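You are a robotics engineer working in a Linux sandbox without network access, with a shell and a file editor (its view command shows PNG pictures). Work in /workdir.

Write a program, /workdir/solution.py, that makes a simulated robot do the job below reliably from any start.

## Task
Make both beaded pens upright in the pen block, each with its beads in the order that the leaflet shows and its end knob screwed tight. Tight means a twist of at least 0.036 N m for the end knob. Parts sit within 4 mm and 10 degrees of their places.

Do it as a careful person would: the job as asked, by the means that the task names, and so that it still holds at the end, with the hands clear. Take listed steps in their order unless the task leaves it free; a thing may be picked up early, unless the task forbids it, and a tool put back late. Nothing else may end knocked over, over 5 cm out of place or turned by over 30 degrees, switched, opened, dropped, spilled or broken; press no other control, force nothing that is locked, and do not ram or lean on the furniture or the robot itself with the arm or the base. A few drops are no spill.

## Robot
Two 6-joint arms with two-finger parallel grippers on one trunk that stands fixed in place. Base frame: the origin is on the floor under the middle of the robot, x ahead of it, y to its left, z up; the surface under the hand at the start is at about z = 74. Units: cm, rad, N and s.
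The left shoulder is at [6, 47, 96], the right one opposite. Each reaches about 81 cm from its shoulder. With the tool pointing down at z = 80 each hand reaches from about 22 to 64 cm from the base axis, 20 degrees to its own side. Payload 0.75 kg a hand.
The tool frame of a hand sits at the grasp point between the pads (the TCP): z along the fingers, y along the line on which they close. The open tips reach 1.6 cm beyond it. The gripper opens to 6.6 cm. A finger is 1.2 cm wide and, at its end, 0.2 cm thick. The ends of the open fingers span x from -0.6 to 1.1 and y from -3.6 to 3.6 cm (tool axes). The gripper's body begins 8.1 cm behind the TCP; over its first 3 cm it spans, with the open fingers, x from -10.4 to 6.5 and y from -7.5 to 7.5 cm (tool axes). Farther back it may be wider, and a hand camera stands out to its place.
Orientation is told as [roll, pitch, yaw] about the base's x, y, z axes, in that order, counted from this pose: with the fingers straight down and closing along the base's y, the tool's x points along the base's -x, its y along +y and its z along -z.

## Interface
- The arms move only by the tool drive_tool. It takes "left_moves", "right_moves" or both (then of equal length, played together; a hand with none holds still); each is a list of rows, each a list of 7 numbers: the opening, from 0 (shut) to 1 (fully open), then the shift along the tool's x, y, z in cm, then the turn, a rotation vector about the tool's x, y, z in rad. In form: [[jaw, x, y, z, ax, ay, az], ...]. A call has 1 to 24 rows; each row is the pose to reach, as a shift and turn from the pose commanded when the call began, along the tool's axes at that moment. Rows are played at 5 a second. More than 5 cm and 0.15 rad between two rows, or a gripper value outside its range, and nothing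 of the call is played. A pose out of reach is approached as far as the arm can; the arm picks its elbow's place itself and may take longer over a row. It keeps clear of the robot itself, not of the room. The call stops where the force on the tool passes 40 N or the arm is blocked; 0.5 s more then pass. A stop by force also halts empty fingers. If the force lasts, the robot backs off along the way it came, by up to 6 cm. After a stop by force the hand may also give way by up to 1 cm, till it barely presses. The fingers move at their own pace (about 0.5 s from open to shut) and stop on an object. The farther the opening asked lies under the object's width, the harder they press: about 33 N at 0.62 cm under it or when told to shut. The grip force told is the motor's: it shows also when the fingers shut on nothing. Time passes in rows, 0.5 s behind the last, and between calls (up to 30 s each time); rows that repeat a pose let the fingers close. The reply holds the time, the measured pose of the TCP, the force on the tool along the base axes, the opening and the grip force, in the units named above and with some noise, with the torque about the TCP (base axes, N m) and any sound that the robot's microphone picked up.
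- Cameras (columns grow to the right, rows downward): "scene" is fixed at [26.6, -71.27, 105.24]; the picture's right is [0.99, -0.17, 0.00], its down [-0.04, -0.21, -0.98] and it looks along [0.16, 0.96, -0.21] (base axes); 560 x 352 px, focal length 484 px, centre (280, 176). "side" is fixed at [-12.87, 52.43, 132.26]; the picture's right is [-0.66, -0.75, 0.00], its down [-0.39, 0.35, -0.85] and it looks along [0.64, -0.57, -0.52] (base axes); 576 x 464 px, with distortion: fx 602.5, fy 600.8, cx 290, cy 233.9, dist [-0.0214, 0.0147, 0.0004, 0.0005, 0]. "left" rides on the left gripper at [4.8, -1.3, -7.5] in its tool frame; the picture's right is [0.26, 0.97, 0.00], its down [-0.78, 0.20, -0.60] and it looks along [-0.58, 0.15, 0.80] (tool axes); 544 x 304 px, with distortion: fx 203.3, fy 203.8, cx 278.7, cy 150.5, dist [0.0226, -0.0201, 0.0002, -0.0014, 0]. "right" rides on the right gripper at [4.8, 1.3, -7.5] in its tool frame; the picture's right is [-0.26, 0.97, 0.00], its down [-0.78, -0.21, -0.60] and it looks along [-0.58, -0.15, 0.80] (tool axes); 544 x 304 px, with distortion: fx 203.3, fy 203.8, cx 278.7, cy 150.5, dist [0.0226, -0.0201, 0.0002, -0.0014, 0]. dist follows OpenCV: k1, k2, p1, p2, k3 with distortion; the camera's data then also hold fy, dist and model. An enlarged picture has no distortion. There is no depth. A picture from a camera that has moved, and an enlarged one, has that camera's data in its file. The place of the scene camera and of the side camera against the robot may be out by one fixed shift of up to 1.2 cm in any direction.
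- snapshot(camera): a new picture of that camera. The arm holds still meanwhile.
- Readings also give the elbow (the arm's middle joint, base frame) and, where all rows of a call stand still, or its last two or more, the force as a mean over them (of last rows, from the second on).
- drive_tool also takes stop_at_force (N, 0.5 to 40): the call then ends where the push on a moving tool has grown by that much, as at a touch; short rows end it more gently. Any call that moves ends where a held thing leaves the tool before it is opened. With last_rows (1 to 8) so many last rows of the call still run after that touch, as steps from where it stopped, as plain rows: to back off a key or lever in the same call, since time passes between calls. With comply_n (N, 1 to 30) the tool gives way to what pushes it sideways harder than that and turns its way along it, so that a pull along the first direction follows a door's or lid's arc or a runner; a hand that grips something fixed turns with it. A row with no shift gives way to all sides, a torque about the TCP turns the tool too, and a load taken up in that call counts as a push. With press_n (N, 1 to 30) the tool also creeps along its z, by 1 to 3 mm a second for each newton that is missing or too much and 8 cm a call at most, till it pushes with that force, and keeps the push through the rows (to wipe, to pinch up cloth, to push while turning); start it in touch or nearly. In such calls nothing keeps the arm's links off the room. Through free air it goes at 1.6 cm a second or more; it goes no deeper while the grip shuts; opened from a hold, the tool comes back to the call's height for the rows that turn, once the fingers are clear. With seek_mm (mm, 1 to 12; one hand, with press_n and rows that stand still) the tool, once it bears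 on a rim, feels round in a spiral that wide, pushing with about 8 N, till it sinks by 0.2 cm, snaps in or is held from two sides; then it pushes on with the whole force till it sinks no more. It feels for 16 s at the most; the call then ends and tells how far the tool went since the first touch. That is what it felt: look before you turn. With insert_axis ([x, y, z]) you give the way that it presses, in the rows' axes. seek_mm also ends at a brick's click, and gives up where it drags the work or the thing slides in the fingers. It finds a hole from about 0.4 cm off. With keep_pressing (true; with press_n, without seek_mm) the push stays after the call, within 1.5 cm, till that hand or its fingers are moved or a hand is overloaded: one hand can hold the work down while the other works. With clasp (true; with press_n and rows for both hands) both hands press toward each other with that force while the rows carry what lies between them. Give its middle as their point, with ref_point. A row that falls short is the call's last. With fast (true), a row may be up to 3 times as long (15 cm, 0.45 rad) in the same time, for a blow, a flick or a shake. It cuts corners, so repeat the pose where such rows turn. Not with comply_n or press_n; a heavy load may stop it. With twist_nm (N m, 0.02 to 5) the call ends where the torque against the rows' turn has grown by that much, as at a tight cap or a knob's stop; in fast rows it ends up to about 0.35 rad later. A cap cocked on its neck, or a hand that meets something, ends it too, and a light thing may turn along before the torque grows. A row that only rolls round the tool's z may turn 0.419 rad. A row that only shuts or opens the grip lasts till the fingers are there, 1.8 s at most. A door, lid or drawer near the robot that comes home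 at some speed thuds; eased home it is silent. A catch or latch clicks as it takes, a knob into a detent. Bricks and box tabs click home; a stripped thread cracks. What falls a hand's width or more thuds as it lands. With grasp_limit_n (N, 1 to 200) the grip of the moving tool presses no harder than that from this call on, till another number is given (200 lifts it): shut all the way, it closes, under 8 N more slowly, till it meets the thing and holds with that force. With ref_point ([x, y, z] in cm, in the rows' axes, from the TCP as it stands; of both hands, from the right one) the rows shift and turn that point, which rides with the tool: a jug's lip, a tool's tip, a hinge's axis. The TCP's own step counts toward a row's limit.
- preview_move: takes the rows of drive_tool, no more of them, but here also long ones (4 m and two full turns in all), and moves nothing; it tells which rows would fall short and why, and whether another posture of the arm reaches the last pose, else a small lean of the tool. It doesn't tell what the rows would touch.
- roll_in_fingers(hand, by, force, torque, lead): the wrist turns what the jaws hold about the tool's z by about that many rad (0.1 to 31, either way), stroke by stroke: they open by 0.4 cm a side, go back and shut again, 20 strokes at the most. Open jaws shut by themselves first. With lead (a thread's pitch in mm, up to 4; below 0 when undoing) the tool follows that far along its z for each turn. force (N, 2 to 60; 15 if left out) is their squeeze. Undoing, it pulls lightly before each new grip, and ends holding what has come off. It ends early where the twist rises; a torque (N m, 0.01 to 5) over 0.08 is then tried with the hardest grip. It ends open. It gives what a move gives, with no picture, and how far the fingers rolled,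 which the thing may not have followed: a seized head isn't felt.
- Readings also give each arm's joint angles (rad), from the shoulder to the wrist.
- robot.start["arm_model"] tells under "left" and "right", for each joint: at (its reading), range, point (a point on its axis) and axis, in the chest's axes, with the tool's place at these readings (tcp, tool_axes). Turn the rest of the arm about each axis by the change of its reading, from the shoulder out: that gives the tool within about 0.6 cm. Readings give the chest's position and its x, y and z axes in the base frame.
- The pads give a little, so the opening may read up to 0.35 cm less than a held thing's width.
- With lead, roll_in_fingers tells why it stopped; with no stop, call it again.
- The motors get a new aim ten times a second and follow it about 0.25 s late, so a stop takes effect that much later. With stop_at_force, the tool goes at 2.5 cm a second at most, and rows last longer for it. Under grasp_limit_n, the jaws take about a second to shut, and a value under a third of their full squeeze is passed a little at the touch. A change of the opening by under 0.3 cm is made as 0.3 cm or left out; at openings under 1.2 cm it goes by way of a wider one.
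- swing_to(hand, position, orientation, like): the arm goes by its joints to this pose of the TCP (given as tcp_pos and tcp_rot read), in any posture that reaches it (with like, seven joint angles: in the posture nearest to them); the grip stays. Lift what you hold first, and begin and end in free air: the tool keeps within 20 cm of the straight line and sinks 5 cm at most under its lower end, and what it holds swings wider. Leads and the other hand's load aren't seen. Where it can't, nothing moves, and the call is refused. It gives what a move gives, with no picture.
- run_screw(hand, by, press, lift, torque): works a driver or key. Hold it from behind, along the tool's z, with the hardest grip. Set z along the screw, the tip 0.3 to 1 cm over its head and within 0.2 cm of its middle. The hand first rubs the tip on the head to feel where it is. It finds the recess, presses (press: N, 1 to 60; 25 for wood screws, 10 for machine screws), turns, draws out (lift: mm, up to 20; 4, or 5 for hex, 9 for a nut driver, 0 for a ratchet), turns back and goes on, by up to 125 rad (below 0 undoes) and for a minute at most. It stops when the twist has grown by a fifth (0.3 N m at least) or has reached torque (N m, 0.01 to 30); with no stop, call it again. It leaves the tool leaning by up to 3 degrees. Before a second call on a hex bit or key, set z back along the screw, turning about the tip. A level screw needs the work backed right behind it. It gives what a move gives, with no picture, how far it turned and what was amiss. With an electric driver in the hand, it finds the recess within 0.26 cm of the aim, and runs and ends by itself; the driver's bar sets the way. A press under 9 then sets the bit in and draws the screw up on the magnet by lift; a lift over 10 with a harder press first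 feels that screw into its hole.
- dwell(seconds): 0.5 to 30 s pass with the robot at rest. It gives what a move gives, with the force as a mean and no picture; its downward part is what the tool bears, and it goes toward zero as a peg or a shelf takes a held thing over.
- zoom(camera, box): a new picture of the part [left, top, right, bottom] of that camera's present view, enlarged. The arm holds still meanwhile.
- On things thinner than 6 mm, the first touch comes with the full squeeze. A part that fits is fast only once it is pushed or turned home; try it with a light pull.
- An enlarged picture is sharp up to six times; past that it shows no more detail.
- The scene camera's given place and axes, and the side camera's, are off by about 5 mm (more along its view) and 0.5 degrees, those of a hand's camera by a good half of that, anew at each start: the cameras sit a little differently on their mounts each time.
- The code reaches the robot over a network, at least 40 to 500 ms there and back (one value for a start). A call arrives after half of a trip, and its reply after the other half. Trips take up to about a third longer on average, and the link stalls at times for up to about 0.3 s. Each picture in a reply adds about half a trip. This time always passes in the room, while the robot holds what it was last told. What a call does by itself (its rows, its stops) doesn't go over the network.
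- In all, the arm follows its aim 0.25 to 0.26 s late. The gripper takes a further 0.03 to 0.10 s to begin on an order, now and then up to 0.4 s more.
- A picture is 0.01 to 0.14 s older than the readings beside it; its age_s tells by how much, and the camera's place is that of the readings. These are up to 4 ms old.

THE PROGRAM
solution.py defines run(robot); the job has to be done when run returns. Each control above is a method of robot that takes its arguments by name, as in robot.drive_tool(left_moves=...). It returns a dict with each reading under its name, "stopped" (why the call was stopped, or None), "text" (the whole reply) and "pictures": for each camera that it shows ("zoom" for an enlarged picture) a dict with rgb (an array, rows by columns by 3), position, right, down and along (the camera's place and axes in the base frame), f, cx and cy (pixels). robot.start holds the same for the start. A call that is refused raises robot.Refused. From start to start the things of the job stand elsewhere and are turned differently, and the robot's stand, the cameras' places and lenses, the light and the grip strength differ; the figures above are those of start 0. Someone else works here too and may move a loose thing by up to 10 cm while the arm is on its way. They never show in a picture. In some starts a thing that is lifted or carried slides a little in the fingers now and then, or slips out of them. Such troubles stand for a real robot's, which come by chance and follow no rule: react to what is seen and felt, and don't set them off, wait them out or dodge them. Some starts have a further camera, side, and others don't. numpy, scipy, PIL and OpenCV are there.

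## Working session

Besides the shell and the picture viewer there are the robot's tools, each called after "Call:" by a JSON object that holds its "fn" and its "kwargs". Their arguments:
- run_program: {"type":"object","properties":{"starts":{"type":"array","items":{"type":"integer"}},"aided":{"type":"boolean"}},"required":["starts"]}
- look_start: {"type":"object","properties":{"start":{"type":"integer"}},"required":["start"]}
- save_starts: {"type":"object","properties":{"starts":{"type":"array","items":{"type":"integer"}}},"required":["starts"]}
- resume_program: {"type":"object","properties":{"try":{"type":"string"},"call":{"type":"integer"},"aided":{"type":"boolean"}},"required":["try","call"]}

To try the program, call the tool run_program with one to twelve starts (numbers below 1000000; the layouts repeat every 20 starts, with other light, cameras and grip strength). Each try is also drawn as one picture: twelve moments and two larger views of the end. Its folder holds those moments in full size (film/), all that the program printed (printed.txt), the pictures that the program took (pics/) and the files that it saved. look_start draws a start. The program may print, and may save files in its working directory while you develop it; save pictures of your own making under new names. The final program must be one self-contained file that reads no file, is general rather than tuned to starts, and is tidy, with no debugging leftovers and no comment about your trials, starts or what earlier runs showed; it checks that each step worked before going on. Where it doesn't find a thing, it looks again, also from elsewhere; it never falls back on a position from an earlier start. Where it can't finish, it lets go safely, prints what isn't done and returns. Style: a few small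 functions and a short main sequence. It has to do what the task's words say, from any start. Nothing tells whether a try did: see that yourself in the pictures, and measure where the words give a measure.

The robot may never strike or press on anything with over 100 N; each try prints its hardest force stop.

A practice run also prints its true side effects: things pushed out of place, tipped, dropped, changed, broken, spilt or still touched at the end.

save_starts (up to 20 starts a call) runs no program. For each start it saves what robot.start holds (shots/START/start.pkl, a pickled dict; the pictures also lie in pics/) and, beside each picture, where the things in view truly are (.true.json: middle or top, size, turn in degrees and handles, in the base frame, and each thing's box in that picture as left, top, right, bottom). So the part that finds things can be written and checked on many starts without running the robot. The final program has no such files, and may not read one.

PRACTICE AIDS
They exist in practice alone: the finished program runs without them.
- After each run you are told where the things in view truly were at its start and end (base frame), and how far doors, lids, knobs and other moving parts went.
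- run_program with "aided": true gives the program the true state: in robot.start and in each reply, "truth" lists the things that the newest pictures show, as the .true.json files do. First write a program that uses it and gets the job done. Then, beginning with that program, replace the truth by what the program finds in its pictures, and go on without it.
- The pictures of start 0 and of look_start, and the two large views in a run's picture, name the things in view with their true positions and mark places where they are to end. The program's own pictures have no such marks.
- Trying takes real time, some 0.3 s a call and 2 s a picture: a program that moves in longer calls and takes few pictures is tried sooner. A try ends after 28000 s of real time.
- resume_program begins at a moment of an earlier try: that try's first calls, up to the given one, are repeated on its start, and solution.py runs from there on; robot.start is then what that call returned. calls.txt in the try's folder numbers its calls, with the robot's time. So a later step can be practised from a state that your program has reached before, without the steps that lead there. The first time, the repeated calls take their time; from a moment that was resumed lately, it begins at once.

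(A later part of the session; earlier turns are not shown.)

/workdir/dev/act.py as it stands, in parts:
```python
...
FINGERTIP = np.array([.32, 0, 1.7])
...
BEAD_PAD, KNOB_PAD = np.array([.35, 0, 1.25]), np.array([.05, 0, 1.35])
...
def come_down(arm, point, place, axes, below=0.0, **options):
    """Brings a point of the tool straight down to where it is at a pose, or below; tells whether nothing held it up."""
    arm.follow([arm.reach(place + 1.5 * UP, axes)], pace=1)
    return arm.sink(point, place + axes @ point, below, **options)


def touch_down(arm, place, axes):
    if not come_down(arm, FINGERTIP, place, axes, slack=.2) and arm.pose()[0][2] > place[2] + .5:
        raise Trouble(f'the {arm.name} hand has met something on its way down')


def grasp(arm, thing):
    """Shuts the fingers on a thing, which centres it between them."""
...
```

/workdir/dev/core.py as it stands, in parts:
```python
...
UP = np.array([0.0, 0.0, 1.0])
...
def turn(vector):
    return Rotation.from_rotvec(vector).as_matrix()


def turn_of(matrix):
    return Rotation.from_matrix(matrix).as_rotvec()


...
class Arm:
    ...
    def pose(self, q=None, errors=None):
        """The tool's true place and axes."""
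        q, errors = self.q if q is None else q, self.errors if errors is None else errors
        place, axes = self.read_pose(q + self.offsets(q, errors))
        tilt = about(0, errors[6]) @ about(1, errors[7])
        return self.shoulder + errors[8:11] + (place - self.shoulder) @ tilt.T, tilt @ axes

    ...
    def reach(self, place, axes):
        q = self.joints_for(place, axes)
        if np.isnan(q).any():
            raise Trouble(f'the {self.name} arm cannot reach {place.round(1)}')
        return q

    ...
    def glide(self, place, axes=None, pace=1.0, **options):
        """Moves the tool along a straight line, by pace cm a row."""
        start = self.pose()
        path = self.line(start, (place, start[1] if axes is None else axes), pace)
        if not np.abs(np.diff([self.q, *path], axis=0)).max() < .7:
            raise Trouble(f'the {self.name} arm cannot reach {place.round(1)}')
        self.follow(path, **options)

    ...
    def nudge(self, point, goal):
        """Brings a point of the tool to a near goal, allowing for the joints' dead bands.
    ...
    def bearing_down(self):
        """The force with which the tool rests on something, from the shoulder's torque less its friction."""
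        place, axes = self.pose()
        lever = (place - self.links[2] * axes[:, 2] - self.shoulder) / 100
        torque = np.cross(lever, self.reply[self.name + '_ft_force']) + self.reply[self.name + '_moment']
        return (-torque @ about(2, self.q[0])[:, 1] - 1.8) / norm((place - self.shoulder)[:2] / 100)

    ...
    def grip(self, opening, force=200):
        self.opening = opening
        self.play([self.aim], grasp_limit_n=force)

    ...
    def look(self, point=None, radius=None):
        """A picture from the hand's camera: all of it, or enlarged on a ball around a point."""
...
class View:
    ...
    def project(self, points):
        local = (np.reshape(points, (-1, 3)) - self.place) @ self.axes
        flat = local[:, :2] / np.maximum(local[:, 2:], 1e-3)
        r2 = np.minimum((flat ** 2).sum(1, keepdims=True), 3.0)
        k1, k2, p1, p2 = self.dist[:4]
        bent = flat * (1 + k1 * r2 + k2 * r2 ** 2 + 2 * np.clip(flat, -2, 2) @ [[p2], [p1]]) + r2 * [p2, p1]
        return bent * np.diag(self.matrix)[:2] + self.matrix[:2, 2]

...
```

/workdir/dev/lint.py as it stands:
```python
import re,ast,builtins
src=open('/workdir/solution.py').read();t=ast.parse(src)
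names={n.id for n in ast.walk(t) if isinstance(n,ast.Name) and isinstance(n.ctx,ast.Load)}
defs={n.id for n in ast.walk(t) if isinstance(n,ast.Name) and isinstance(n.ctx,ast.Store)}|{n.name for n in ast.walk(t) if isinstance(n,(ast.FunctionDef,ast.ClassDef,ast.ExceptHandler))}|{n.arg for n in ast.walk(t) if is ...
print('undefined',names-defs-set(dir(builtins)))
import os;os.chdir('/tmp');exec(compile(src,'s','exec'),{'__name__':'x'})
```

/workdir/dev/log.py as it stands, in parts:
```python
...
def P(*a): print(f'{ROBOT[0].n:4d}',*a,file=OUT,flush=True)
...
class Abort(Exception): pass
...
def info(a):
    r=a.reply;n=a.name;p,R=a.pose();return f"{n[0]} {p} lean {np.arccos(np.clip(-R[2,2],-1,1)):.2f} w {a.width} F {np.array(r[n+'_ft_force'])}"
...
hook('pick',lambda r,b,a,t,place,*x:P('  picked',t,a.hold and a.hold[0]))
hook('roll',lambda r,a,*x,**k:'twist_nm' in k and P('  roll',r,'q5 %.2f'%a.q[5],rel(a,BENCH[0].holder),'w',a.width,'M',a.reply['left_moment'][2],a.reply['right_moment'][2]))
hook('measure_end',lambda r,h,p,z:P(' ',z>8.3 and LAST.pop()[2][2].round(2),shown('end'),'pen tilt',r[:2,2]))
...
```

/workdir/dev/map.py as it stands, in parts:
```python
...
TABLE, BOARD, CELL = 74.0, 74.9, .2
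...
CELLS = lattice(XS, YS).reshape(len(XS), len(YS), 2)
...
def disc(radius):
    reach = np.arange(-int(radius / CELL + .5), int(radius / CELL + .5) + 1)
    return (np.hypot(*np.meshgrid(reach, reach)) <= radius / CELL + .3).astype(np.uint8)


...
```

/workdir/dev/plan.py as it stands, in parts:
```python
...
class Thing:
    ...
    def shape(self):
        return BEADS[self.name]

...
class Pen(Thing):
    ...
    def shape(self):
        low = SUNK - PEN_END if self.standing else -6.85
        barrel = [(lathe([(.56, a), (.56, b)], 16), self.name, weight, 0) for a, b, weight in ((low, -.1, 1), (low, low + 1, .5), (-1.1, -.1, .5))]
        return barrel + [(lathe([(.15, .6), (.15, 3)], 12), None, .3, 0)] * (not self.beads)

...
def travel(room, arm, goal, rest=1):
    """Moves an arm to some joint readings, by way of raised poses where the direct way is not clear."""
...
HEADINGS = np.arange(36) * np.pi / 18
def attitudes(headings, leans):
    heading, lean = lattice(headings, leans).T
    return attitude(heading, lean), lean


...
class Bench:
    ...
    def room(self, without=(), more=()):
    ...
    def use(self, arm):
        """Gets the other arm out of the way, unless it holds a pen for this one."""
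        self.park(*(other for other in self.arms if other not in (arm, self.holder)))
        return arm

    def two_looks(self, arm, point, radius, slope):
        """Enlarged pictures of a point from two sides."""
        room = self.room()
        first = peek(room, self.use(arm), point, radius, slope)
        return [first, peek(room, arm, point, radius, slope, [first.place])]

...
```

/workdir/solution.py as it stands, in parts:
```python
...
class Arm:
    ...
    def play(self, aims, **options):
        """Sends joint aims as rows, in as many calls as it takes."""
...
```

```bash
cd /workdir; cat dev/mk.sh; cat > dev/x_peg.py <<'E'

# ---- peg experiment
def pick(bench, arm, thing, place, axes, opening):
    arm.opening = opening
    travel(bench.room(), bench.use(arm), arm.reach(place + 3.5 * UP, axes))
    touch_down(arm, place, axes)
    ims=[];c=thing.centre.copy()
    def shot(label):
        v=arm.look(c-.5*UP,3);im=cv2.resize(v.rgb,(480,268));p=v.project([c,c-.75*UP,c-1.2*UP])*480/v.rgb.shape[1]
        for x in p: cv2.circle(im,tuple(int(a) for a in x),2,(255,0,255),-1)
        cv2.putText(im,label,(3,14),0,.5,(255,0,0),1);ims.append(im)
        P(label,arm.pose()[0],np.degrees(turn_of(arm.pose()[1]@axes.T)),info(arm),'%.1f'%arm.bearing_down())
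    shot('open')
    grasp(arm, thing);shot('grip')
    p0=arm.pose()[0]
    for z in (.3,.6,.9,1.2,1.6,2.0):
        for _ in range(2): arm.nudge(np.zeros(3),p0+z*UP)
        shot('lift %.1f'%z)
    ims.append(cv2.resize(arm.robot.snapshot(camera='scene')['pictures']['scene']['rgb'],(480,268)))
    cv2.imwrite('exp.jpg',np.vstack([np.hstack(ims[i:i+3]) for i in range(0,9,3)])[...,::-1])
    raise Abort()
E
EXTRA=x_peg.py dev/mk.sh "RESUME='/workdir/runs/047_start37/ck_20.pkl'"; dev/py dev/lint.py
```

```text
#!/bin/bash
# dev/mk.sh ["python lines appended"]: builds solution.py with the harness
cd /workdir/dev; cat core.py vis.py map.py plan.py act.py log.py $EXTRA > ../solution.py; echo -e "$1" >> ../solution.py
undefined set()
```

Call:
{"fn": "resume_program", "kwargs": {"try": "047_start37", "call": 329}}

```text
start 37: the program ran to its end; ended at 670 s after 33 calls; force stops 0; side effects: none; picture: runs/048_start37/film.png
truly, at the start (base frame, cm): pen block middle [34.8, 3.9, 75.9], turned 5.0 degrees; round bead middle [55.5, 3.2, 74.7], turned 61.0 degrees; spacer bead middle [41.2, -13.1, 75.8], turned -92.0 degrees; large bead middle [45.6, 1.8, 75.0], turned -90.0 degrees; faceted bead middle [51.4, -9.6, 74.7], turned 158.0 degrees; round bead middle [32.1, -6.0, 74.7], turned 44.0 degrees; pen blank middle [44.4, 26.8, 76.2], turned -94.0 degrees; faceted bead middle [50.2, 0.9, 74.7], turned -138.0 degrees; round bead middle [46.2, -18.0, 76.1], turned 34.0 degrees; large bead middle [30.3, -15.1, 75.0], turned -58.0 degrees; spacer bead middle [51.2, -13.4, 75.8], turned -92.0 degrees; round bead middle [38.5, -2.6, 74.7], turned 98.0 degrees; pen blank middle [44.1, 21.2, 76.2], turned -94.0 degrees; end knob middle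 [44.4, 14.1, 74.7], turned 22.0 degrees; end knob middle [48.2, 2.0, 74.7], turned -87.0 degrees; pen rest middle [47.4, 23.8, 75.0], turned -94.0 degrees
truly, at the end (base frame, cm): pen block middle [34.8, 3.9, 75.9], turned 5.0 degrees; round bead middle [38.8, 4.3, 83.9], turned -19.0 degrees; spacer bead middle [39.4, -14.4, 76.4], turned -83.0 degrees; large bead middle [30.3, 16.2, 75.0], turned 18.0 degrees; faceted bead middle [50.5, -7.8, 74.7], turned 166.0 degrees; round bead middle [32.1, -6.0, 74.7], turned 44.0 degrees; pen blank middle [38.8, 4.3, 82.7], turned -18.0 degrees; faceted bead middle [30.8, 3.5, 83.9], turned -76.0 degrees; round bead middle [45.6, -17.4, 78.0], turned 52.0 degrees; large bead middle [30.3, -15.1, 75.0], turned -58.0 degrees; spacer bead middle [38.7, 4.3, 85.1], turned -105.0 degrees; round bead middle [38.5, -2.6, 74.7], turned 98.0 degrees; pen blank middle [30.8, 3.5, 82.7], turned -44.0 degrees; end knob middle [44.4, 14.1, 74.7], turned 22.0 degrees; end knob middle [48.2, 2.0, 74.7], turned -87.0 degrees; bead board middle [45.0, -15.6, 76.2], turned -73.0 degrees
ce, axes, gape(part))
    ~~~~^^^^^^^^^^^^^^^^^^^^^^^^^^^^^^^^^^^^^^^^^^^
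  File "solution.py", line 2026, in pick
    raise Abort()
<run_path>.Abort
```

```bash
cd /workdir; cut -c1-200 runs/048_start37/log.txt | head -20
```

```text
 329 == 20 t=0 bead_up teal pen 2
 333   #0 blue [ 45.95 -18.04  76.13] moved [-0.25  0.16  0.23] tilt 0 sc [1.02 1.02] body [0.55 0.55]
 340   sunk True None n 5 -0.7 0.4 4.5 -0.2 | 2.3 0.3 2.9 -1.6 | 0.3 -0.2 3.1 -5.2 | end [ 0.68  0.04 -2.55] f -1.1
 341 open [ 46.03 -18.07  77.17] [ 0.1  -0.07 -0.31] r [ 46.03 -18.07  77.17] lean 0.30 w 2.53 F [2.2 1.8 3. ] -1.1
 342   grip r [ 46.   -18.02  77.15] lean 0.30 w 1.47 F [4.9 3.1 3.6]
 343 grip [ 46.   -18.02  77.15] [ 0.2   0.22 -0.87] r [ 46.   -18.02  77.15] lean 0.30 w 1.47 F [4.9 3.1 3.6] -0.5
 346 lift 0.3 [ 45.93 -18.08  77.41] [-0.05  0.74 -0.18] r [ 45.93 -18.08  77.41] lean 0.31 w 1.43 F [-9.9 -5.5  0. ] -2.9
 349 lift 0.6 [ 46.1  -18.03  77.81] [-0.23  1.03 -0.26] r [ 46.1  -18.03  77.81] lean 0.31 w 1.43 F [-7.2 -3.2 -1.5] -4.6
 352 lift 0.9 [ 45.99 -18.03  78.  ] [-0.51  1.52 -0.08] r [ 45.99 -18.03  78.  ] lean 0.31 w 1.43 F [-1.4 -1.  -4.1] -7.1
 355 lift 1.2 [ 46.01 -18.07  78.28] [-0.71  2.   -0.1 ] r [ 46.01 -18.07  78.28] lean 0.31 w 1.45 F [ 5.1  3.6 -6.8] -11.0
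 358 lift 1.6 [ 46.04 -18.05  78.88] [-0.67  1.86 -0.12] r [ 46.04 -18.05  78.88] lean 0.31 w 1.43 F [ 6.1  2.4 -5.1] -9.6
 361 lift 2.0 [ 46.01 -18.05  79.2 ] [-0.64  1.95 -0.12] r [ 46.01 -18.05  79.2 ] lean 0.31 w 1.43 F [-0.2  1.  -5.9] -9.3
 362 Traceback (most recent call last):
  File "solution.py", line 2001, in run
    try: _run(robot)
         ~~~~^^^^^^^
  File "solution.py", line 1858, in run
    build(bench)
    ~~~~~^^^^^^^
  File "solution.py", line 1842, in build
```

View /workdir/runs/048_start37/exp.jpg

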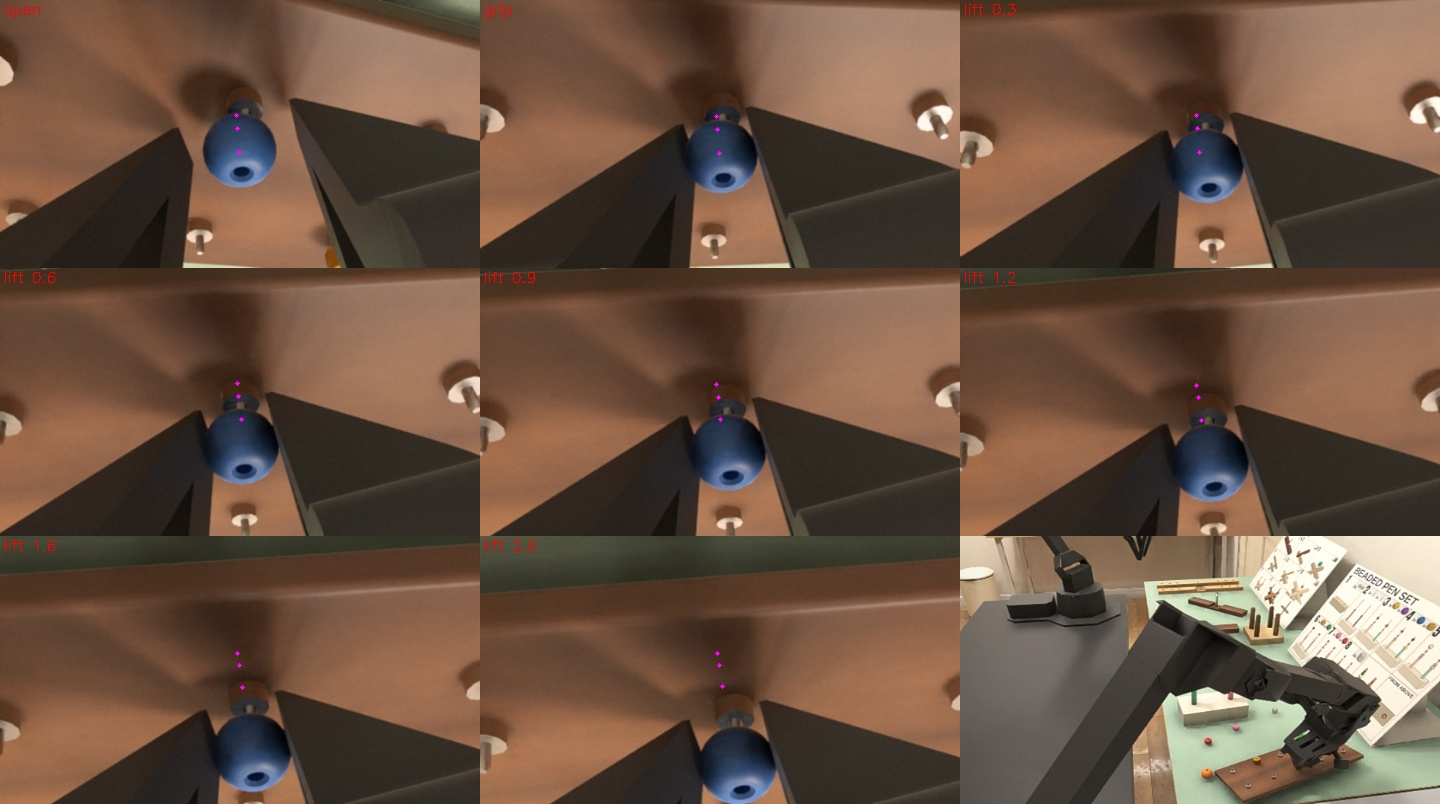

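```bash
cd /workdir; cat > dev/x_peg.py <<'E'

# ---- peg experiment
def hold_board(bench, arm, part):
    other, bench.holder = bench.arms[arm.side > 0], arm
    room = bench.room()
    flat = cv2.erode((np.abs(bench.fixed - BOARD) < .01).astype(np.uint8), disc(.6)) > 0
    spots = CELLS[::5, ::5][flat[::5, ::5]]
    spots = np.c_[spots, np.full(len(spots), BOARD)]
    axes = attitudes(HEADINGS, [.3, .5, .7, .9])[0]
    options = []
    for spot in spots[norm(spots - part.centre, axis=1) < 11]:
        places = spot - axes @ FINGERTIP
        cost = sum(room.cost(other, places + z * UP, axes, 0) for z in (.7, 3.5)) + norm(spot - part.centre)
        options.append((cost.min(), places[cost.argmin()], axes[cost.argmin()], spot))
    cost, place, axes, spot = min(options, key=lambda o: o[0])
    P('press at',spot,cost,axes[:,2])
    other.grip(0)
    travel(room, other, other.reach(place + 3.5 * UP, axes))
    come_down(other, FINGERTIP, place, axes, .8, force=22)
    P(info(other),other.bearing_down())
    return other

def pick(bench, arm, thing, place, axes, opening):
    arm.opening = opening
    travel(bench.room(), bench.use(arm), arm.reach(place + 3.5 * UP, axes))
    touch_down(arm, place, axes)
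    other=hold_board(bench,arm,thing)
    ims=[];c=thing.centre.copy()
    def shot(label):
        v=arm.look(c-.5*UP,4);im=cv2.resize(v.rgb,(480,268));p=v.project([c,c-.75*UP,c-1.2*UP])*480/v.rgb.shape[1]
        for x in p: cv2.circle(im,tuple(int(a) for a in x),2,(255,0,255),-1)
        cv2.putText(im,label,(3,14),0,.5,(255,0,0),1);ims.append(im)
        P(label,np.degrees(turn_of(arm.pose()[1]@axes.T)),info(arm),'%.1f'%arm.bearing_down(),info(other),'%.1f'%other.bearing_down())
    try:
        shot('open')
        grasp(arm, thing);shot('grip')
        p0=arm.pose()[0]
        for z in range(9):
            for _ in range(2): arm.nudge(np.zeros(3),np.append(p0[:2],arm.pose()[0][2]+.4))
            shot('lift %.1f'%z)
            if arm.pose()[0][2]>p0[2]+2: break
    finally:
        ims.append(cv2.resize(arm.robot.snapshot(camera='scene')['pictures']['scene']['rgb'],(480,268)))
        while len(ims)%3: ims.append(ims[0]*0)
        cv2.imwrite('exp.jpg',np.vstack([np.hstack(ims[i:i+3]) for i in range(0,len(ims),3)])[...,::-1])
    raise Abort()
E
EXTRA=x_peg.py dev/mk.sh "RESUME='/workdir/runs/047_start37/ck_20.pkl';ABORT[0]=0"; dev/py dev/lint.py
```

```text
undefined set()
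```

Call:
{"fn": "resume_program", "kwargs": {"try": "047_start37", "call": 329}}

```text
start 37: the program ran to its end; ended at 696 s after 46 calls; force stops 0; side effects: bp board is still touched; picture: runs/049_start37/film.png
truly, at the start (base frame, cm): pen block middle [34.8, 3.9, 75.9], turned 5.0 degrees; round bead middle [55.5, 3.2, 74.7], turned 61.0 degrees; spacer bead middle [41.2, -13.1, 75.8], turned -92.0 degrees; large bead middle [45.6, 1.8, 75.0], turned -90.0 degrees; faceted bead middle [51.4, -9.6, 74.7], turned 158.0 degrees; round bead middle [32.1, -6.0, 74.7], turned 44.0 degrees; pen blank middle [44.4, 26.8, 76.2], turned -94.0 degrees; faceted bead middle [50.2, 0.9, 74.7], turned -138.0 degrees; round bead middle [46.2, -18.0, 76.1], turned 34.0 degrees; large bead middle [30.3, -15.1, 75.0], turned -58.0 degrees; spacer bead middle [51.2, -13.4, 75.8], turned -92.0 degrees; round bead middle [38.5, -2.6, 74.7], turned 98.0 degrees; pen blank middle [44.1, 21.2, 76.2], turned -94.0 degrees; end knob middle [44.4, 14.1, 74.7], turned 22.0 degrees; end knob middle [48.2, 2.0, 74.7], turned -87.0 degrees; pen rest middle [47.4, 23.8, 75.0], turned -94.0 degrees
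truly, at the end (base frame, cm): pen block middle [34.8, 3.9, 75.9], turned 5.0 degrees; round bead middle [38.8, 4.3, 83.9], turned -19.0 degrees; spacer bead middle [41.1, -13.0, 75.8], turned -90.0 degrees; large bead middle [30.3, 16.2, 75.0], turned 18.0 degrees; faceted bead middle [51.4, -9.6, 74.7], turned 158.0 degrees; round bead middle [32.1, -6.0, 74.7], turned 44.0 degrees; pen blank middle [38.8, 4.3, 82.7], turned -18.0 degrees; faceted bead middle [30.8, 3.5, 83.9], turned -76.0 degrees; round bead middle [60.9, -23.8, 74.7], turned 75.0 degrees; large bead middle [30.3, -15.1, 75.0], turned -58.0 degrees; spacer bead middle [38.7, 4.3, 85.1], turned -105.0 degrees; pen blank middle [30.8, 3.5, 82.7], turned -44.0 degrees; end knob middle [44.4, 14.1, 74.7], turned 22.0 degrees; end knob middle [48.2, 2.0, 74.7], turned -87.0 degrees; bead board middle [46.1, -15.7, 74.9], turned -90.0 degrees; tall diamond tile middle [36.9, -32.0, 75.0], turned -96.0 degrees
the fingers did not close on the blue bead

         ~^^^^^^^^
  File "solution.py", line 1978, in recovering
    if ABORT[0]<0: raise Abort()
                   ^^^^^^^^^^^^^
<run_path>.Abort
```

```bash
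cd /workdir; cut -c1-250 runs/049_start37/log.txt | head -24
```

```text
 329 == 20 t=0 bead_up teal pen 2
 333   #0 blue [ 45.95 -18.04  76.13] moved [-0.   -0.    0.01] tilt 0 sc [1.02 1.02] body [0.55 0.55]
 339   sunk True None n 4 0.6 0.5 5.5 -0.3 | 1.1 0.2 3.2 -1.6 | end [-0.03 -0.21  0.33] f -1.3
 339 press at [ 40.  -12.   74.9] 11.2239147262101 [ 0.68 -0.39 -0.62]
 340   grip l [ 23.44  36.06 104.26] lean 0.03 w 0.0 F [-1.6  1.8 -1.4]
 372   sunk False None n 30 0.6 0.4 4.3 10.4 | 0.6 0.4 4.3 9.3 | 0.6 0.5 4.3 8.7 | 0.6 0.5 4.3 11.3 | 0.6 0.4 4.3 10.4 | 0.5 0.3 4.3 11.1 | end [0.54 0.31 4.34] f 11.0
 372 l [ 39.03 -11.36  76.59] lean 0.95 w 0.0 F [-0.3  3.3 17.3] 10.95404409542028
 373 open [-0.41  0.43  0.05] r [ 45.99 -18.06  77.25] lean 0.30 w 2.53 F [-0.4  0.1  1. ] -2.6 l [ 39.03 -11.36  76.59] lean 0.95 w 0.0 F [-0.3  3.3 17.3] 11.0
 374   grip r [ 45.99 -18.04  77.26] lean 0.30 w 0.18 F [-3.3 -2.7  0.9]
 375 SAID the fingers did not close on the blue bead
 375 RECOVER
 375 Traceback (most recent call last):
  File "solution.py", line 2001, in run
    try: _run(robot)
         ~~~~^^^^^^^
  File "solution.py", line 1858, in run
    build(bench)
    ~~~~~^^^^^^^
  File "solution.py", line 1842, in build
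    attempt(bead_up, bench, pen, count)
    ~~~~~~~^^^^^^^^^^^^^^^^^^^^^^^^^^^^
  File "solution.py", line 1988, in attempt
    try: return _attempt(step,bench,*things)
                ~~~~~~~~^^^^^^^^^^^^^^^^^^^^
```

View /workdir/runs/049_start37/exp.jpg

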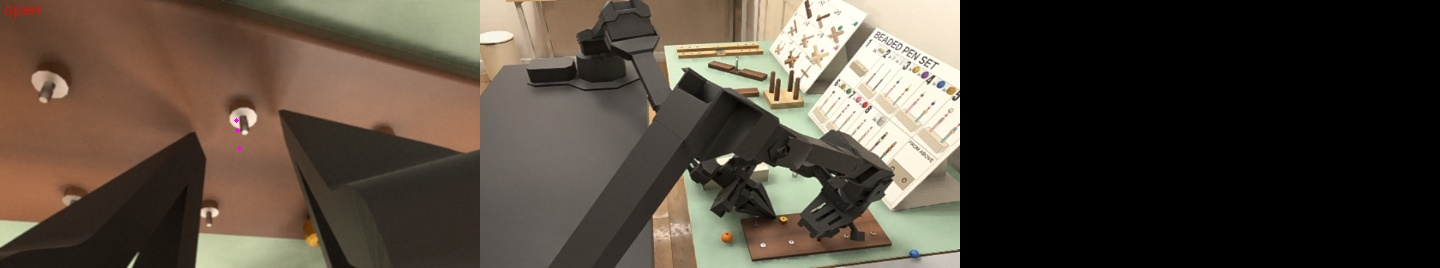

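```bash
cd /workdir; dev/py - <<'E'
s=open('/workdir/dev/x_peg.py').read()
s=s.replace("""    come_down(other, FINGERTIP, place, axes, .8, force=22)
""","""    come_down(other, FINGERTIP, place, axes, .8)
    P(info(other),other.bearing_down())
    other.play([other.aim] * 12, press_n=20, insert_axis=list(-axes[2]), keep_pressing=True)
    P(other.reply['text'][:400])
""")
s=s.replace("""    other=hold_board(bench,arm,thing)
""","""    arm.grip(0,7)
    other=hold_board(bench,arm,thing)
""").replace("grasp(arm, thing);shot","arm.grip(0,25);shot")
open('/workdir/dev/x_peg.py','w').write(s)
E
EXTRA=x_peg.py dev/mk.sh "RESUME='/workdir/runs/047_start37/ck_20.pkl';ABORT[0]=0"; dev/py dev/lint.py; grep -c press_n solution.py
```

```text
undefined set()
1
```

Call:
{"fn": "resume_program", "kwargs": {"try": "047_start37", "call": 329}}

```text
start 37: the program ran to its end; ended at 716 s after 64 calls; force stops 0; side effects: bp board is still touched; bp bead01 is still touched; bp bead11 is still touched; picture: runs/050_start37/film.png
truly, at the start (base frame, cm): pen block middle [34.8, 3.9, 75.9], turned 5.0 degrees; round bead middle [55.5, 3.2, 74.7], turned 61.0 degrees; spacer bead middle [41.2, -13.1, 75.8], turned -92.0 degrees; large bead middle [45.6, 1.8, 75.0], turned -90.0 degrees; faceted bead middle [51.4, -9.6, 74.7], turned 158.0 degrees; round bead middle [32.1, -6.0, 74.7], turned 44.0 degrees; pen blank middle [44.4, 26.8, 76.2], turned -94.0 degrees; faceted bead middle [50.2, 0.9, 74.7], turned -138.0 degrees; round bead middle [46.2, -18.0, 76.1], turned 34.0 degrees; large bead middle [30.3, -15.1, 75.0], turned -58.0 degrees; spacer bead middle [51.2, -13.4, 75.8], turned -92.0 degrees; round bead middle [38.5, -2.6, 74.7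], turned 98.0 degrees; pen blank middle [44.1, 21.2, 76.2], turned -94.0 degrees; end knob middle [44.4, 14.1, 74.7], turned 22.0 degrees; end knob middle [48.2, 2.0, 74.7], turned -87.0 degrees; pen rest middle [47.4, 23.8, 75.0], turned -94.0 degrees
truly, at the end (base frame, cm): pen block middle [34.8, 3.9, 75.9], turned 5.0 degrees; round bead middle [38.8, 4.3, 83.9], turned -19.0 degrees; spacer bead middle [41.2, -12.3, 76.3], turned -27.0 degrees; large bead middle [30.3, 16.2, 75.0], turned 18.0 degrees; faceted bead middle [51.3, -9.2, 74.7], turned 154.0 degrees; round bead middle [32.1, -6.0, 74.7], turned 44.0 degrees; pen blank middle [38.8, 4.3, 82.7], turned -18.0 degrees; faceted bead middle [30.8, 3.5, 83.9], turned -76.0 degrees; round bead middle [45.9, -17.5, 78.1], turned 10.0 degrees; large bead middle [30.3, -15.1, 75.0], turned -58.0 degrees; spacer bead middle [38.7, 4.3, 85.1], turned -105.0 degrees; round bead middle [38.5, -2.6, 74.7], turned 98.0 degrees; pen blank middle [30.8, 3.5, 82.7], turned -44.0 degrees; end knob middle [44.4, 14.1, 74.7], turned 22.0 degrees; end knob middle [48.2, 2.0, 74.7], turned -87.0 degrees; bead board middle [45.8, -15.6, 76.2], turned -95.0 degrees
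ce, axes, gape(part))
    ~~~~^^^^^^^^^^^^^^^^^^^^^^^^^^^^^^^^^^^^^^^^^^^
  File "solution.py", line 2055, in pick
    raise Abort()
<run_path>.Abort
```

```bash
cd /workdir; cut -c1-250 runs/050_start37/log.txt | head -34
```

```text
 329 == 20 t=0 bead_up teal pen 2
 333   #0 blue [ 45.95 -18.04  76.12] moved [-0.25  0.16  0.22] tilt 0 sc [1.01 1.02] body [0.54 0.55]
 339   sunk True None n 4 -0.4 0.1 4.1 -0.2 | 0.0 0.2 2.0 -1.6 | end [0.05 0.35 0.11] f -0.3
 340   grip r [ 46.08 -17.98  77.42] lean 0.31 w 1.61 F [-7.8 -5.8  2.7]
 340 press at [ 40.  -12.   74.9] 11.218113839453856 [ 0.68 -0.39 -0.62]
 341   grip l [ 23.44  36.06 104.26] lean 0.03 w 0.0 F [-1.7  1.6 -1.4]
 373   sunk False None n 30 -0.0 0.2 4.4 -0.3 | -0.1 0.3 4.4 -0.7 | -0.3 0.3 4.4 -0.9 | -0.2 0.4 4.3 0.3 | -0.2 0.3 4.4 0.5 | 0.2 0.2 4.4 2.3 | end [0.43 0.09 4.41] f 6.1
 373 l [ 39.04 -11.41  76.62] lean 0.92 w 0.0 F [-2.8  6.1 11.8] 6.099288273028983
 374 time: 699.6
left_tcp_pos: [39.14, -12.57, 76.73]
left_tcp_rot: [0.101, -0.964, -0.67]
left_ft_force: [-3.8, 6.8, 22.6]
left_mean force: [-3.08, 6.08, 18.95]
left_still pressing with: 20
left_moment: [-0.01, -0.15, 0.28]
left_width: 0.0
left_grip_force: 20.7
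left_joint angles: [1.213, 1.093, 0.0, 1.058, -1.337, 0.55, 1.646]
left_elbow: [16.3, 19.52, 104.52]
right_tcp_pos: [46.2, -17.89, 76.95]
righ
 374 l [ 39.33 -12.35  76.6 ] lean 0.96 w 0.0 F [-3.8  6.8 22.6] 14.61424503547485
 375 open [-0.03  0.25  0.1 ] r [ 46.36 -17.93  77.33] lean 0.30 w 1.47 F [-0.6 -0.3  0.7] -3.0 l [ 39.33 -12.35  76.6 ] lean 0.96 w 0.0 F [-3.8  6.8 22.6] 14.6
 376   grip r [ 46.37 -17.93  77.33] lean 0.30 w 1.43 F [-3.3 -1.4  2.1]
 377 grip [0.13 0.27 0.15] r [ 46.37 -17.93  77.33] lean 0.30 w 1.43 F [-3.3 -1.4  2.1] -1.1 l [ 39.35 -12.37  76.6 ] lean 0.96 w 0.0 F [-2.5  6.7 22.9] 14.9
 380 lift 0.0 [-0.86  1.75  0.38] r [ 46.23 -18.08  77.66] lean 0.30 w 1.43 F [-11.5  -7.7  -8. ] -10.9 l [ 39.43 -12.52  76.7 ] lean 0.97 w 0.0 F [-3.4  7.  23.1] 15.1
 383 lift 1.0 [-1.33  2.41  0.42] r [ 46.28 -17.98  78.21] lean 0.30 w 1.43 F [ -9.7  -6.8 -10.1] -13.1 l [ 39.61 -12.58  76.87] lean 0.97 w 0.0 F [-1.5  5.  23.8] 15.9
 386 lift 2.0 [-1.57  2.91  0.42] r [ 46.31 -17.89  78.63] lean 0.31 w 1.43 F [  3.5   2.9 -17.6] -21.0 l [ 39.76 -12.57  77.01] lean 0.98 w 0.0 F [-1.9  3.5 23.4] 15.7
 389 lift 3.0 [-1.91  3.62  0.52] r [ 46.2  -18.03  78.94] lean 0.31 w 1.43 F [ -1.   -0.6 -19.2] -22.6 l [ 39.72 -12.63  77.09] lean 0.98 w 0.0 F [-2.2  5.  24.7] 16.7
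 392 lift 4.0 [-2.13  4.01  0.56] r [ 46.29 -17.98  79.51] lean 0.31 w 1.43 F [ -1.3  -1.3 -20. ] -23.5 l [ 39.84 -12.64  77.27] lean 0.98 w 0.0 F [-0.4 -1.4 24.7] 17.4
 393 Traceback (most recent call last):
  File "solution.py", line 2001, in run
    try: _run(robot)
         ~~~~^^^^^^^
```

View /workdir/runs/050_start37/exp.jpg

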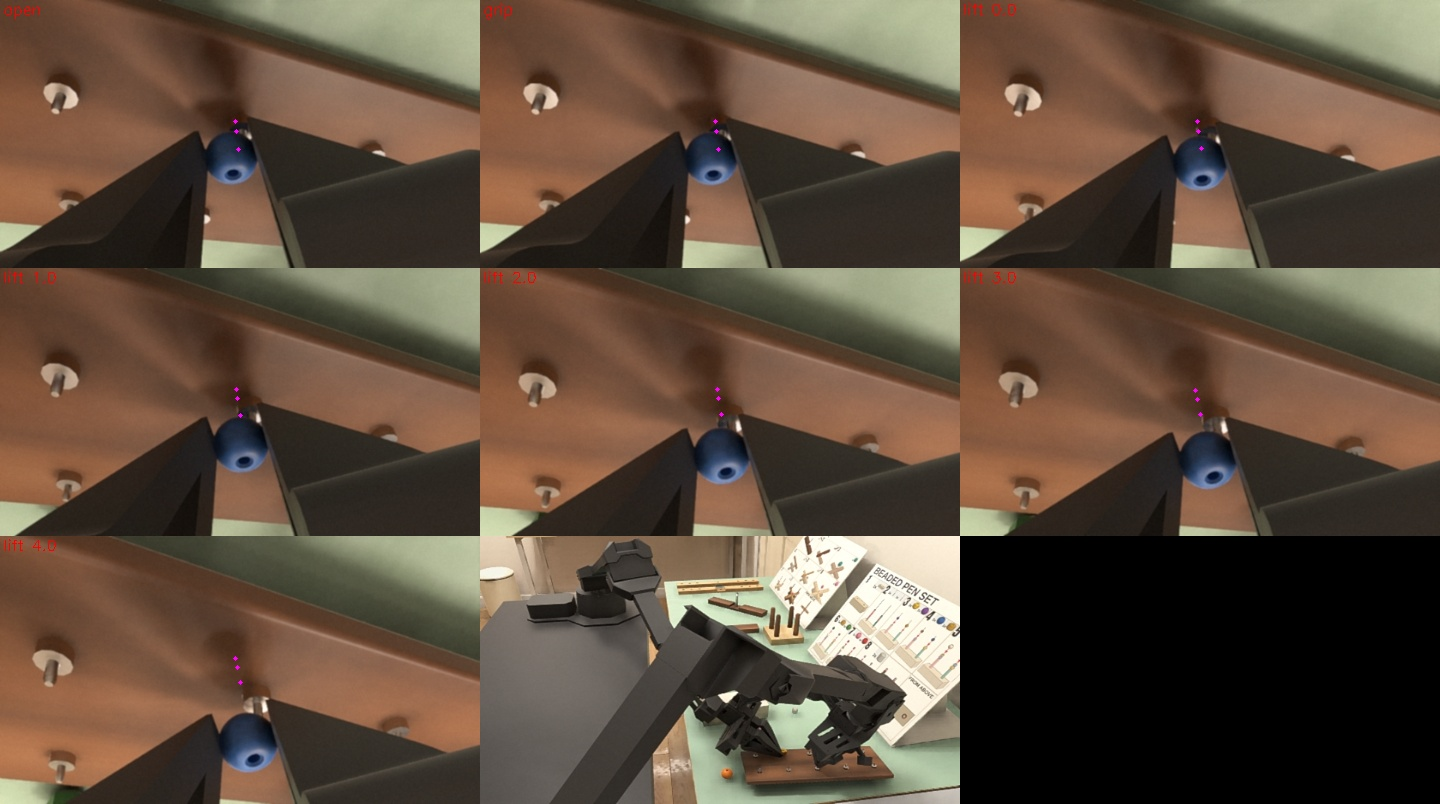

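```bash
cd /workdir; cp dev/x_peg.py dev/x_peg_hold.py; cat > dev/x_peg.py <<'E'

# ---- peg experiment
def pick(bench, arm, thing, place, axes, opening):
    arm.opening = opening
    travel(bench.room(), bench.use(arm), arm.reach(place + 3.5 * UP, axes))
    touch_down(arm, place, axes)
    ims=[];c=thing.centre.copy()
    def shot(label):
        v=arm.look(c-.5*UP,3);im=cv2.resize(v.rgb,(400,224));p=v.project([c,c-.75*UP,c-1.2*UP])*400/v.rgb.shape[1]
        for x in p: cv2.circle(im,tuple(int(a) for a in x),2,(255,0,255),-1)
        cv2.putText(im,label,(3,14),0,.5,(255,0,0),1);ims.append(im)
        P(label,np.degrees(turn_of(axes.T@arm.pose()[1])),arm.pose()[0]+arm.pose()[1]@BEAD_PAD,info(arm),'%.1f'%arm.bearing_down(),arm.reply['right_moment'])
    try:
        arm.grip(0,7);shot('light')
        pad=arm.pose()[1].T@(c-arm.pose()[0]);pad[1]=0
        def go(rock,down):
            R=turn(rock)@axes
            arm.glide(c-down*UP-R@pad,R,touching=True)
        go([0,0,0],4);arm.grip(0,33);shot('pressed')
        x=np.cross(axes[:,1],UP)
        for label,rock in (('x+',.45*x),('x-',-.45*x),('z+',.6*UP),('z-',-.6*UP),('y+',.35*axes[:,1]),('0',0*UP)):
            go(rock,4);shot(label)
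        go([0,0,0],0);shot('eased')
        go([0,0,0],-1.6);shot('lifted')
    finally:
        ims.append(cv2.resize(arm.robot.snapshot(camera='scene')['pictures']['scene']['rgb'],(400,224)))
        while len(ims)%4: ims.append(ims[0]*0)
        cv2.imwrite('exp.jpg',np.vstack([np.hstack(ims[i:i+4]) for i in range(0,len(ims),4)])[...,::-1])
    raise Abort()
E
EXTRA=x_peg.py dev/mk.sh "RESUME='/workdir/runs/047_start37/ck_20.pkl';ABORT[0]=0"; dev/py dev/lint.py
```

```text
undefined set()
```

Call:
{"fn": "resume_program", "kwargs": {"try": "047_start37", "call": 329}}

```text
start 37: the program ran to its end; ended at 655 s after 14 calls; force stops 1, the hardest at 40 N; side effects: bp board is still touched; bp bead11 is still touched; picture: runs/051_start37/film.png
truly, at the start (base frame, cm): pen block middle [34.8, 3.9, 75.9], turned 5.0 degrees; round bead middle [55.5, 3.2, 74.7], turned 61.0 degrees; spacer bead middle [41.2, -13.1, 75.8], turned -92.0 degrees; large bead middle [45.6, 1.8, 75.0], turned -90.0 degrees; faceted bead middle [51.4, -9.6, 74.7], turned 158.0 degrees; round bead middle [32.1, -6.0, 74.7], turned 44.0 degrees; pen blank middle [44.4, 26.8, 76.2], turned -94.0 degrees; faceted bead middle [50.2, 0.9, 74.7], turned -138.0 degrees; round bead middle [46.2, -18.0, 76.1], turned 34.0 degrees; large bead middle [30.3, -15.1, 75.0], turned -58.0 degrees; spacer bead middle [51.2, -13.4, 75.8], turned -92.0 degrees; round bead middle [38.5, -2.6, 74.7], turned 98.0 degrees; pen blank middle [44.1, 21.2, 76.2], turned -94.0 degrees; end knob middle [44.4, 14.1, 74.7], turned 22.0 degrees; end knob middle [48.2, 2.0, 74.7], turned -87.0 degrees; pen rest middle [47.4, 23.8, 75.0], turned -94.0 degrees
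truly, at the end (base frame, cm): pen block middle [34.8, 3.9, 75.9], turned 5.0 degrees; round bead middle [38.8, 4.3, 83.9], turned -19.0 degrees; spacer bead middle [41.8, -12.2, 75.8], turned -90.0 degrees; large bead middle [30.3, 16.2, 75.0], turned 18.0 degrees; faceted bead middle [51.6, -8.7, 74.7], turned 150.0 degrees; round bead middle [32.1, -6.0, 74.7], turned 44.0 degrees; pen blank middle [38.8, 4.3, 82.7], turned -18.0 degrees; faceted bead middle [30.8, 3.5, 83.9], turned -76.0 degrees; round bead middle [47.3, -16.7, 76.1], turned 14.0 degrees; large bead middle [30.3, -15.1, 75.0], turned -58.0 degrees; spacer bead middle [38.7, 4.3, 85.1], turned -105.0 degrees; round bead middle [38.5, -2.6, 74.7], turned 98.0 degrees; pen blank middle [30.8, 3.5, 82.7], turned -44.0 degrees; end knob middle [44.4, 14.1, 74.7], turned 22.0 degrees; end knob middle [48.2, 2.0, 74.7], turned -87.0 degrees; bead board middle [46.7, -14.8, 74.9], turned -90.0 degrees
the right arm stopped: stopped in row 6 (right hand): the force on the tool passed its limit at 40 N (the readings are from after the stop); the commanded pose is now the measured one

         ~^^^^^^^^
  File "solution.py", line 1978, in recovering
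    if ABORT[0]<0: raise Abort()
                   ^^^^^^^^^^^^^
<run_path>.Abort
```

```bash
cd /workdir; cut -c1-250 runs/051_start37/log.txt | head -18
```

```text
 329 == 20 t=0 bead_up teal pen 2
 333   #0 blue [ 45.96 -18.04  76.13] moved [ 0.   -0.    0.01] tilt 0 sc [1.02 1.02] body [0.54 0.54]
 339   sunk True None n 4 -0.1 0.6 5.0 -0.3 | 0.4 -0.6 1.4 -1.0 | end [ 0.52 -0.5   1.1 ] f -2.2
 340   grip r [ 46.06 -18.02  77.52] lean 0.30 w 1.58 F [-2.2 -1.2  2.6]
 341 light [-0.19 -0.16  0.39] [ 46.03 -17.99  76.22] r [ 46.06 -18.02  77.52] lean 0.30 w 1.58 F [-2.2 -1.2  2.6] -1.1 [0.05, 0.09, -0.01]
 342 STOP stopped in row 6 (right hand): the force on the tool passed its limit at 40 N (the readings are from after the stop); the commanded pose is now the measured one
 343 SAID the right arm stopped: stopped in row 6 (right hand): the force on the tool passed its limit at 40 N (the readings are from after the stop); the commanded pose is now the measured one
 343 RECOVER
 343 Traceback (most recent call last):
  File "solution.py", line 2001, in run
    try: _run(robot)
         ~~~~^^^^^^^
  File "solution.py", line 1858, in run
    build(bench)
    ~~~~~^^^^^^^
  File "solution.py", line 1842, in build
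    attempt(bead_up, bench, pen, count)
    ~~~~~~~^^^^^^^^^^^^^^^^^^^^^^^^^^^^
```

View /workdir/runs/051_start37/exp.jpg

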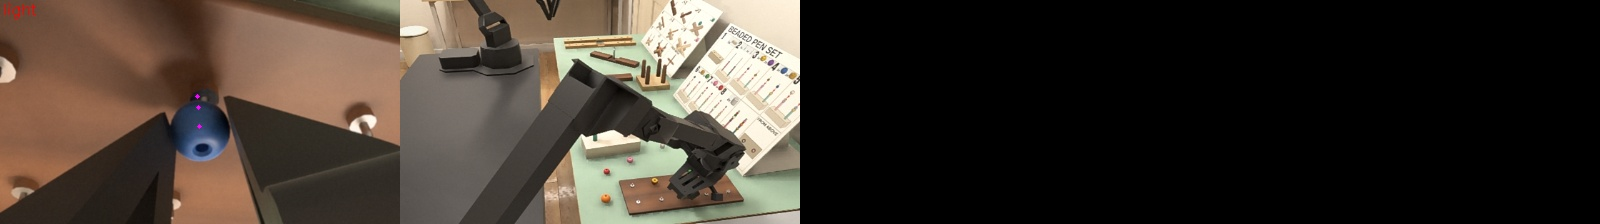

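```bash
cd /workdir; sed -i "s/go(\[0,0,0\],4);arm.grip(0,33)/go([0,0,0],.4);arm.grip(0,33);go([0,0,0],1.3)/; s/go(rock,4)/go(rock,1.3)/" dev/x_peg.py; EXTRA=x_peg.py dev/mk.sh "RESUME='/workdir/runs/047_start37/ck_20.pkl';ABORT[0]=0"; dev/py dev/lint.py
```

```text
undefined set()
```

Call:
{"fn": "resume_program", "kwargs": {"try": "047_start37", "call": 329}}

```text
start 37: the program ran to its end; ended at 679 s after 32 calls; force stops 0; side effects: bp board is still touched; picture: runs/052_start37/film.png
truly, at the start (base frame, cm): pen block middle [34.8, 3.9, 75.9], turned 5.0 degrees; round bead middle [55.5, 3.2, 74.7], turned 61.0 degrees; spacer bead middle [41.2, -13.1, 75.8], turned -92.0 degrees; large bead middle [45.6, 1.8, 75.0], turned -90.0 degrees; faceted bead middle [51.4, -9.6, 74.7], turned 158.0 degrees; round bead middle [32.1, -6.0, 74.7], turned 44.0 degrees; pen blank middle [44.4, 26.8, 76.2], turned -94.0 degrees; faceted bead middle [50.2, 0.9, 74.7], turned -138.0 degrees; round bead middle [46.2, -18.0, 76.1], turned 34.0 degrees; large bead middle [30.3, -15.1, 75.0], turned -58.0 degrees; spacer bead middle [51.2, -13.4, 75.8], turned -92.0 degrees; round bead middle [38.5, -2.6, 74.7], turned 98.0 degrees; pen blank middle [44.1, 21.2, 76.2], turned -94.0 degrees; end knob middle [44.4, 14.1, 74.7], turned 22.0 degrees; end knob middle [48.2, 2.0, 74.7], turned -87.0 degrees; pen rest middle [47.4, 23.8, 75.0], turned -94.0 degrees
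truly, at the end (base frame, cm): pen block middle [34.8, 3.9, 75.9], turned 5.0 degrees; round bead middle [38.8, 4.3, 83.9], turned -19.0 degrees; spacer bead middle [41.6, -12.6, 76.9], turned -93.0 degrees; large bead middle [30.3, 16.2, 75.0], turned 18.0 degrees; faceted bead middle [51.5, -9.2, 74.7], turned 154.0 degrees; round bead middle [32.1, -6.0, 74.7], turned 44.0 degrees; pen blank middle [38.8, 4.3, 82.7], turned -18.0 degrees; faceted bead middle [30.8, 3.5, 83.9], turned -76.0 degrees; round bead middle [43.4, -12.3, 76.8], turned 108.0 degrees; large bead middle [30.3, -15.1, 75.0], turned -58.0 degrees; spacer bead middle [38.7, 4.3, 85.1], turned -105.0 degrees; round bead middle [38.5, -2.6, 74.7], turned 98.0 degrees; pen blank middle [30.8, 3.5, 82.7], turned -44.0 degrees; end knob middle [44.4, 14.1, 74.7], turned 22.0 degrees; end knob middle [48.2, 2.0, 74.7], turned -87.0 degrees; bead board middle [46.3, -15.7, 76.5], turned -95.0 degrees
ce, axes, gape(part))
    ~~~~^^^^^^^^^^^^^^^^^^^^^^^^^^^^^^^^^^^^^^^^^^^
  File "solution.py", line 2034, in pick
    raise Abort()
<run_path>.Abort
```

```bash
cd /workdir; cut -c1-250 runs/052_start37/log.txt | head -18
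```

```text
 329 == 20 t=0 bead_up teal pen 2
 333   #0 blue [ 45.96 -18.04  76.13] moved [ 0.   -0.    0.01] tilt 0 sc [1.02 1.02] body [0.54 0.54]
 338   sunk True None n 3 -0.6 0.7 3.4 -0.9 | end [-1.    0.11 -0.46] f -1.1
 339   grip r [ 46.11 -18.04  77.37] lean 0.31 w 1.56 F [0.1 0.4 2.6]
 340 light [-0.4  -0.33  0.07] [ 46.08 -18.01  76.08] r [ 46.11 -18.04  77.37] lean 0.31 w 1.56 F [0.1 0.4 2.6] -1.6 [-0.14, 0.22, 0.14]
 342   grip r [ 46.07 -18.13  76.95] lean 0.30 w 0.7 F [ 3.2  2.4 -0.4]
 344 pressed [ 0.99 -0.15  0.04] [ 46.35 -17.88  75.6 ] r [ 46.35 -17.92  76.9 ] lean 0.30 w 0.7 F [-10.7  -6.1  12.5] 8.5 [-0.18, 0.04, 0.05]
 346 x+ [-22.87  -0.16   7.54] [ 46.53 -17.87  75.74] r [ 47.01 -17.64  76.92] lean 0.51 w 0.68 F [-10.   -6.4  11.6] 10.2 [0.18, -0.39, -0.04]
 348 x- [26.26  0.12 -7.72] [ 46.62 -17.86  76.02] r [ 46.12 -18.18  77.17] lean 0.56 w 0.29 F [ 6.7  3.9 -0.2] -3.8 [-0.02, 0.18, 0.2]
 350 z+ [ -8.33   0.55 -32.73] [ 46.67 -17.8   76.07] r [ 46.67 -17.83  77.36] lean 0.28 w 0.15 F [-8.5 -5.4 14.4] 12.0 [0.17, -0.15, -0.13]
 352 z- [12.1  -0.65 32.7 ] [ 46.7  -17.81  76.05] r [ 46.66 -17.87  77.35] lean 0.32 w 0.15 F [9.2 5.8 2.9] -1.5 [-0.06, 0.27, 0.1]
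 354 y+ [ 1.44 20.17 -0.06] [ 46.48 -17.84  75.93] r [ 46.25 -17.5   77.16] lean 0.06 w 0.15 F [-8.3 -6.4 12.9] 9.8 [0.16, -0.08, -0.1]
 356 0 [ 1.61 -0.19  0.36] [ 46.58 -17.89  75.91] r [ 46.57 -17.94  77.2 ] lean 0.30 w 0.15 F [-5.8 -3.1 14.2] 10.7 [-0.07, -0.21, -0.04]
 358 eased [0.11 0.37 0.41] [ 46.08 -18.19  76.02] r [ 46.1  -18.22  77.32] lean 0.29 w 0.15 F [10.1  5.4 -8.8] -12.0 [0.04, -0.24, -0.14]
 360 lifted [0.33 0.37 0.09] [ 46.11 -18.17  77.6 ] r [ 46.11 -18.2   78.9 ] lean 0.29 w 0.15 F [ 8.1  5.  -7.4] -10.9 [-0.07, -0.29, 0.01]
 361 Traceback (most recent call last):
  File "solution.py", line 2001, in run
    try: _run(robot)
```

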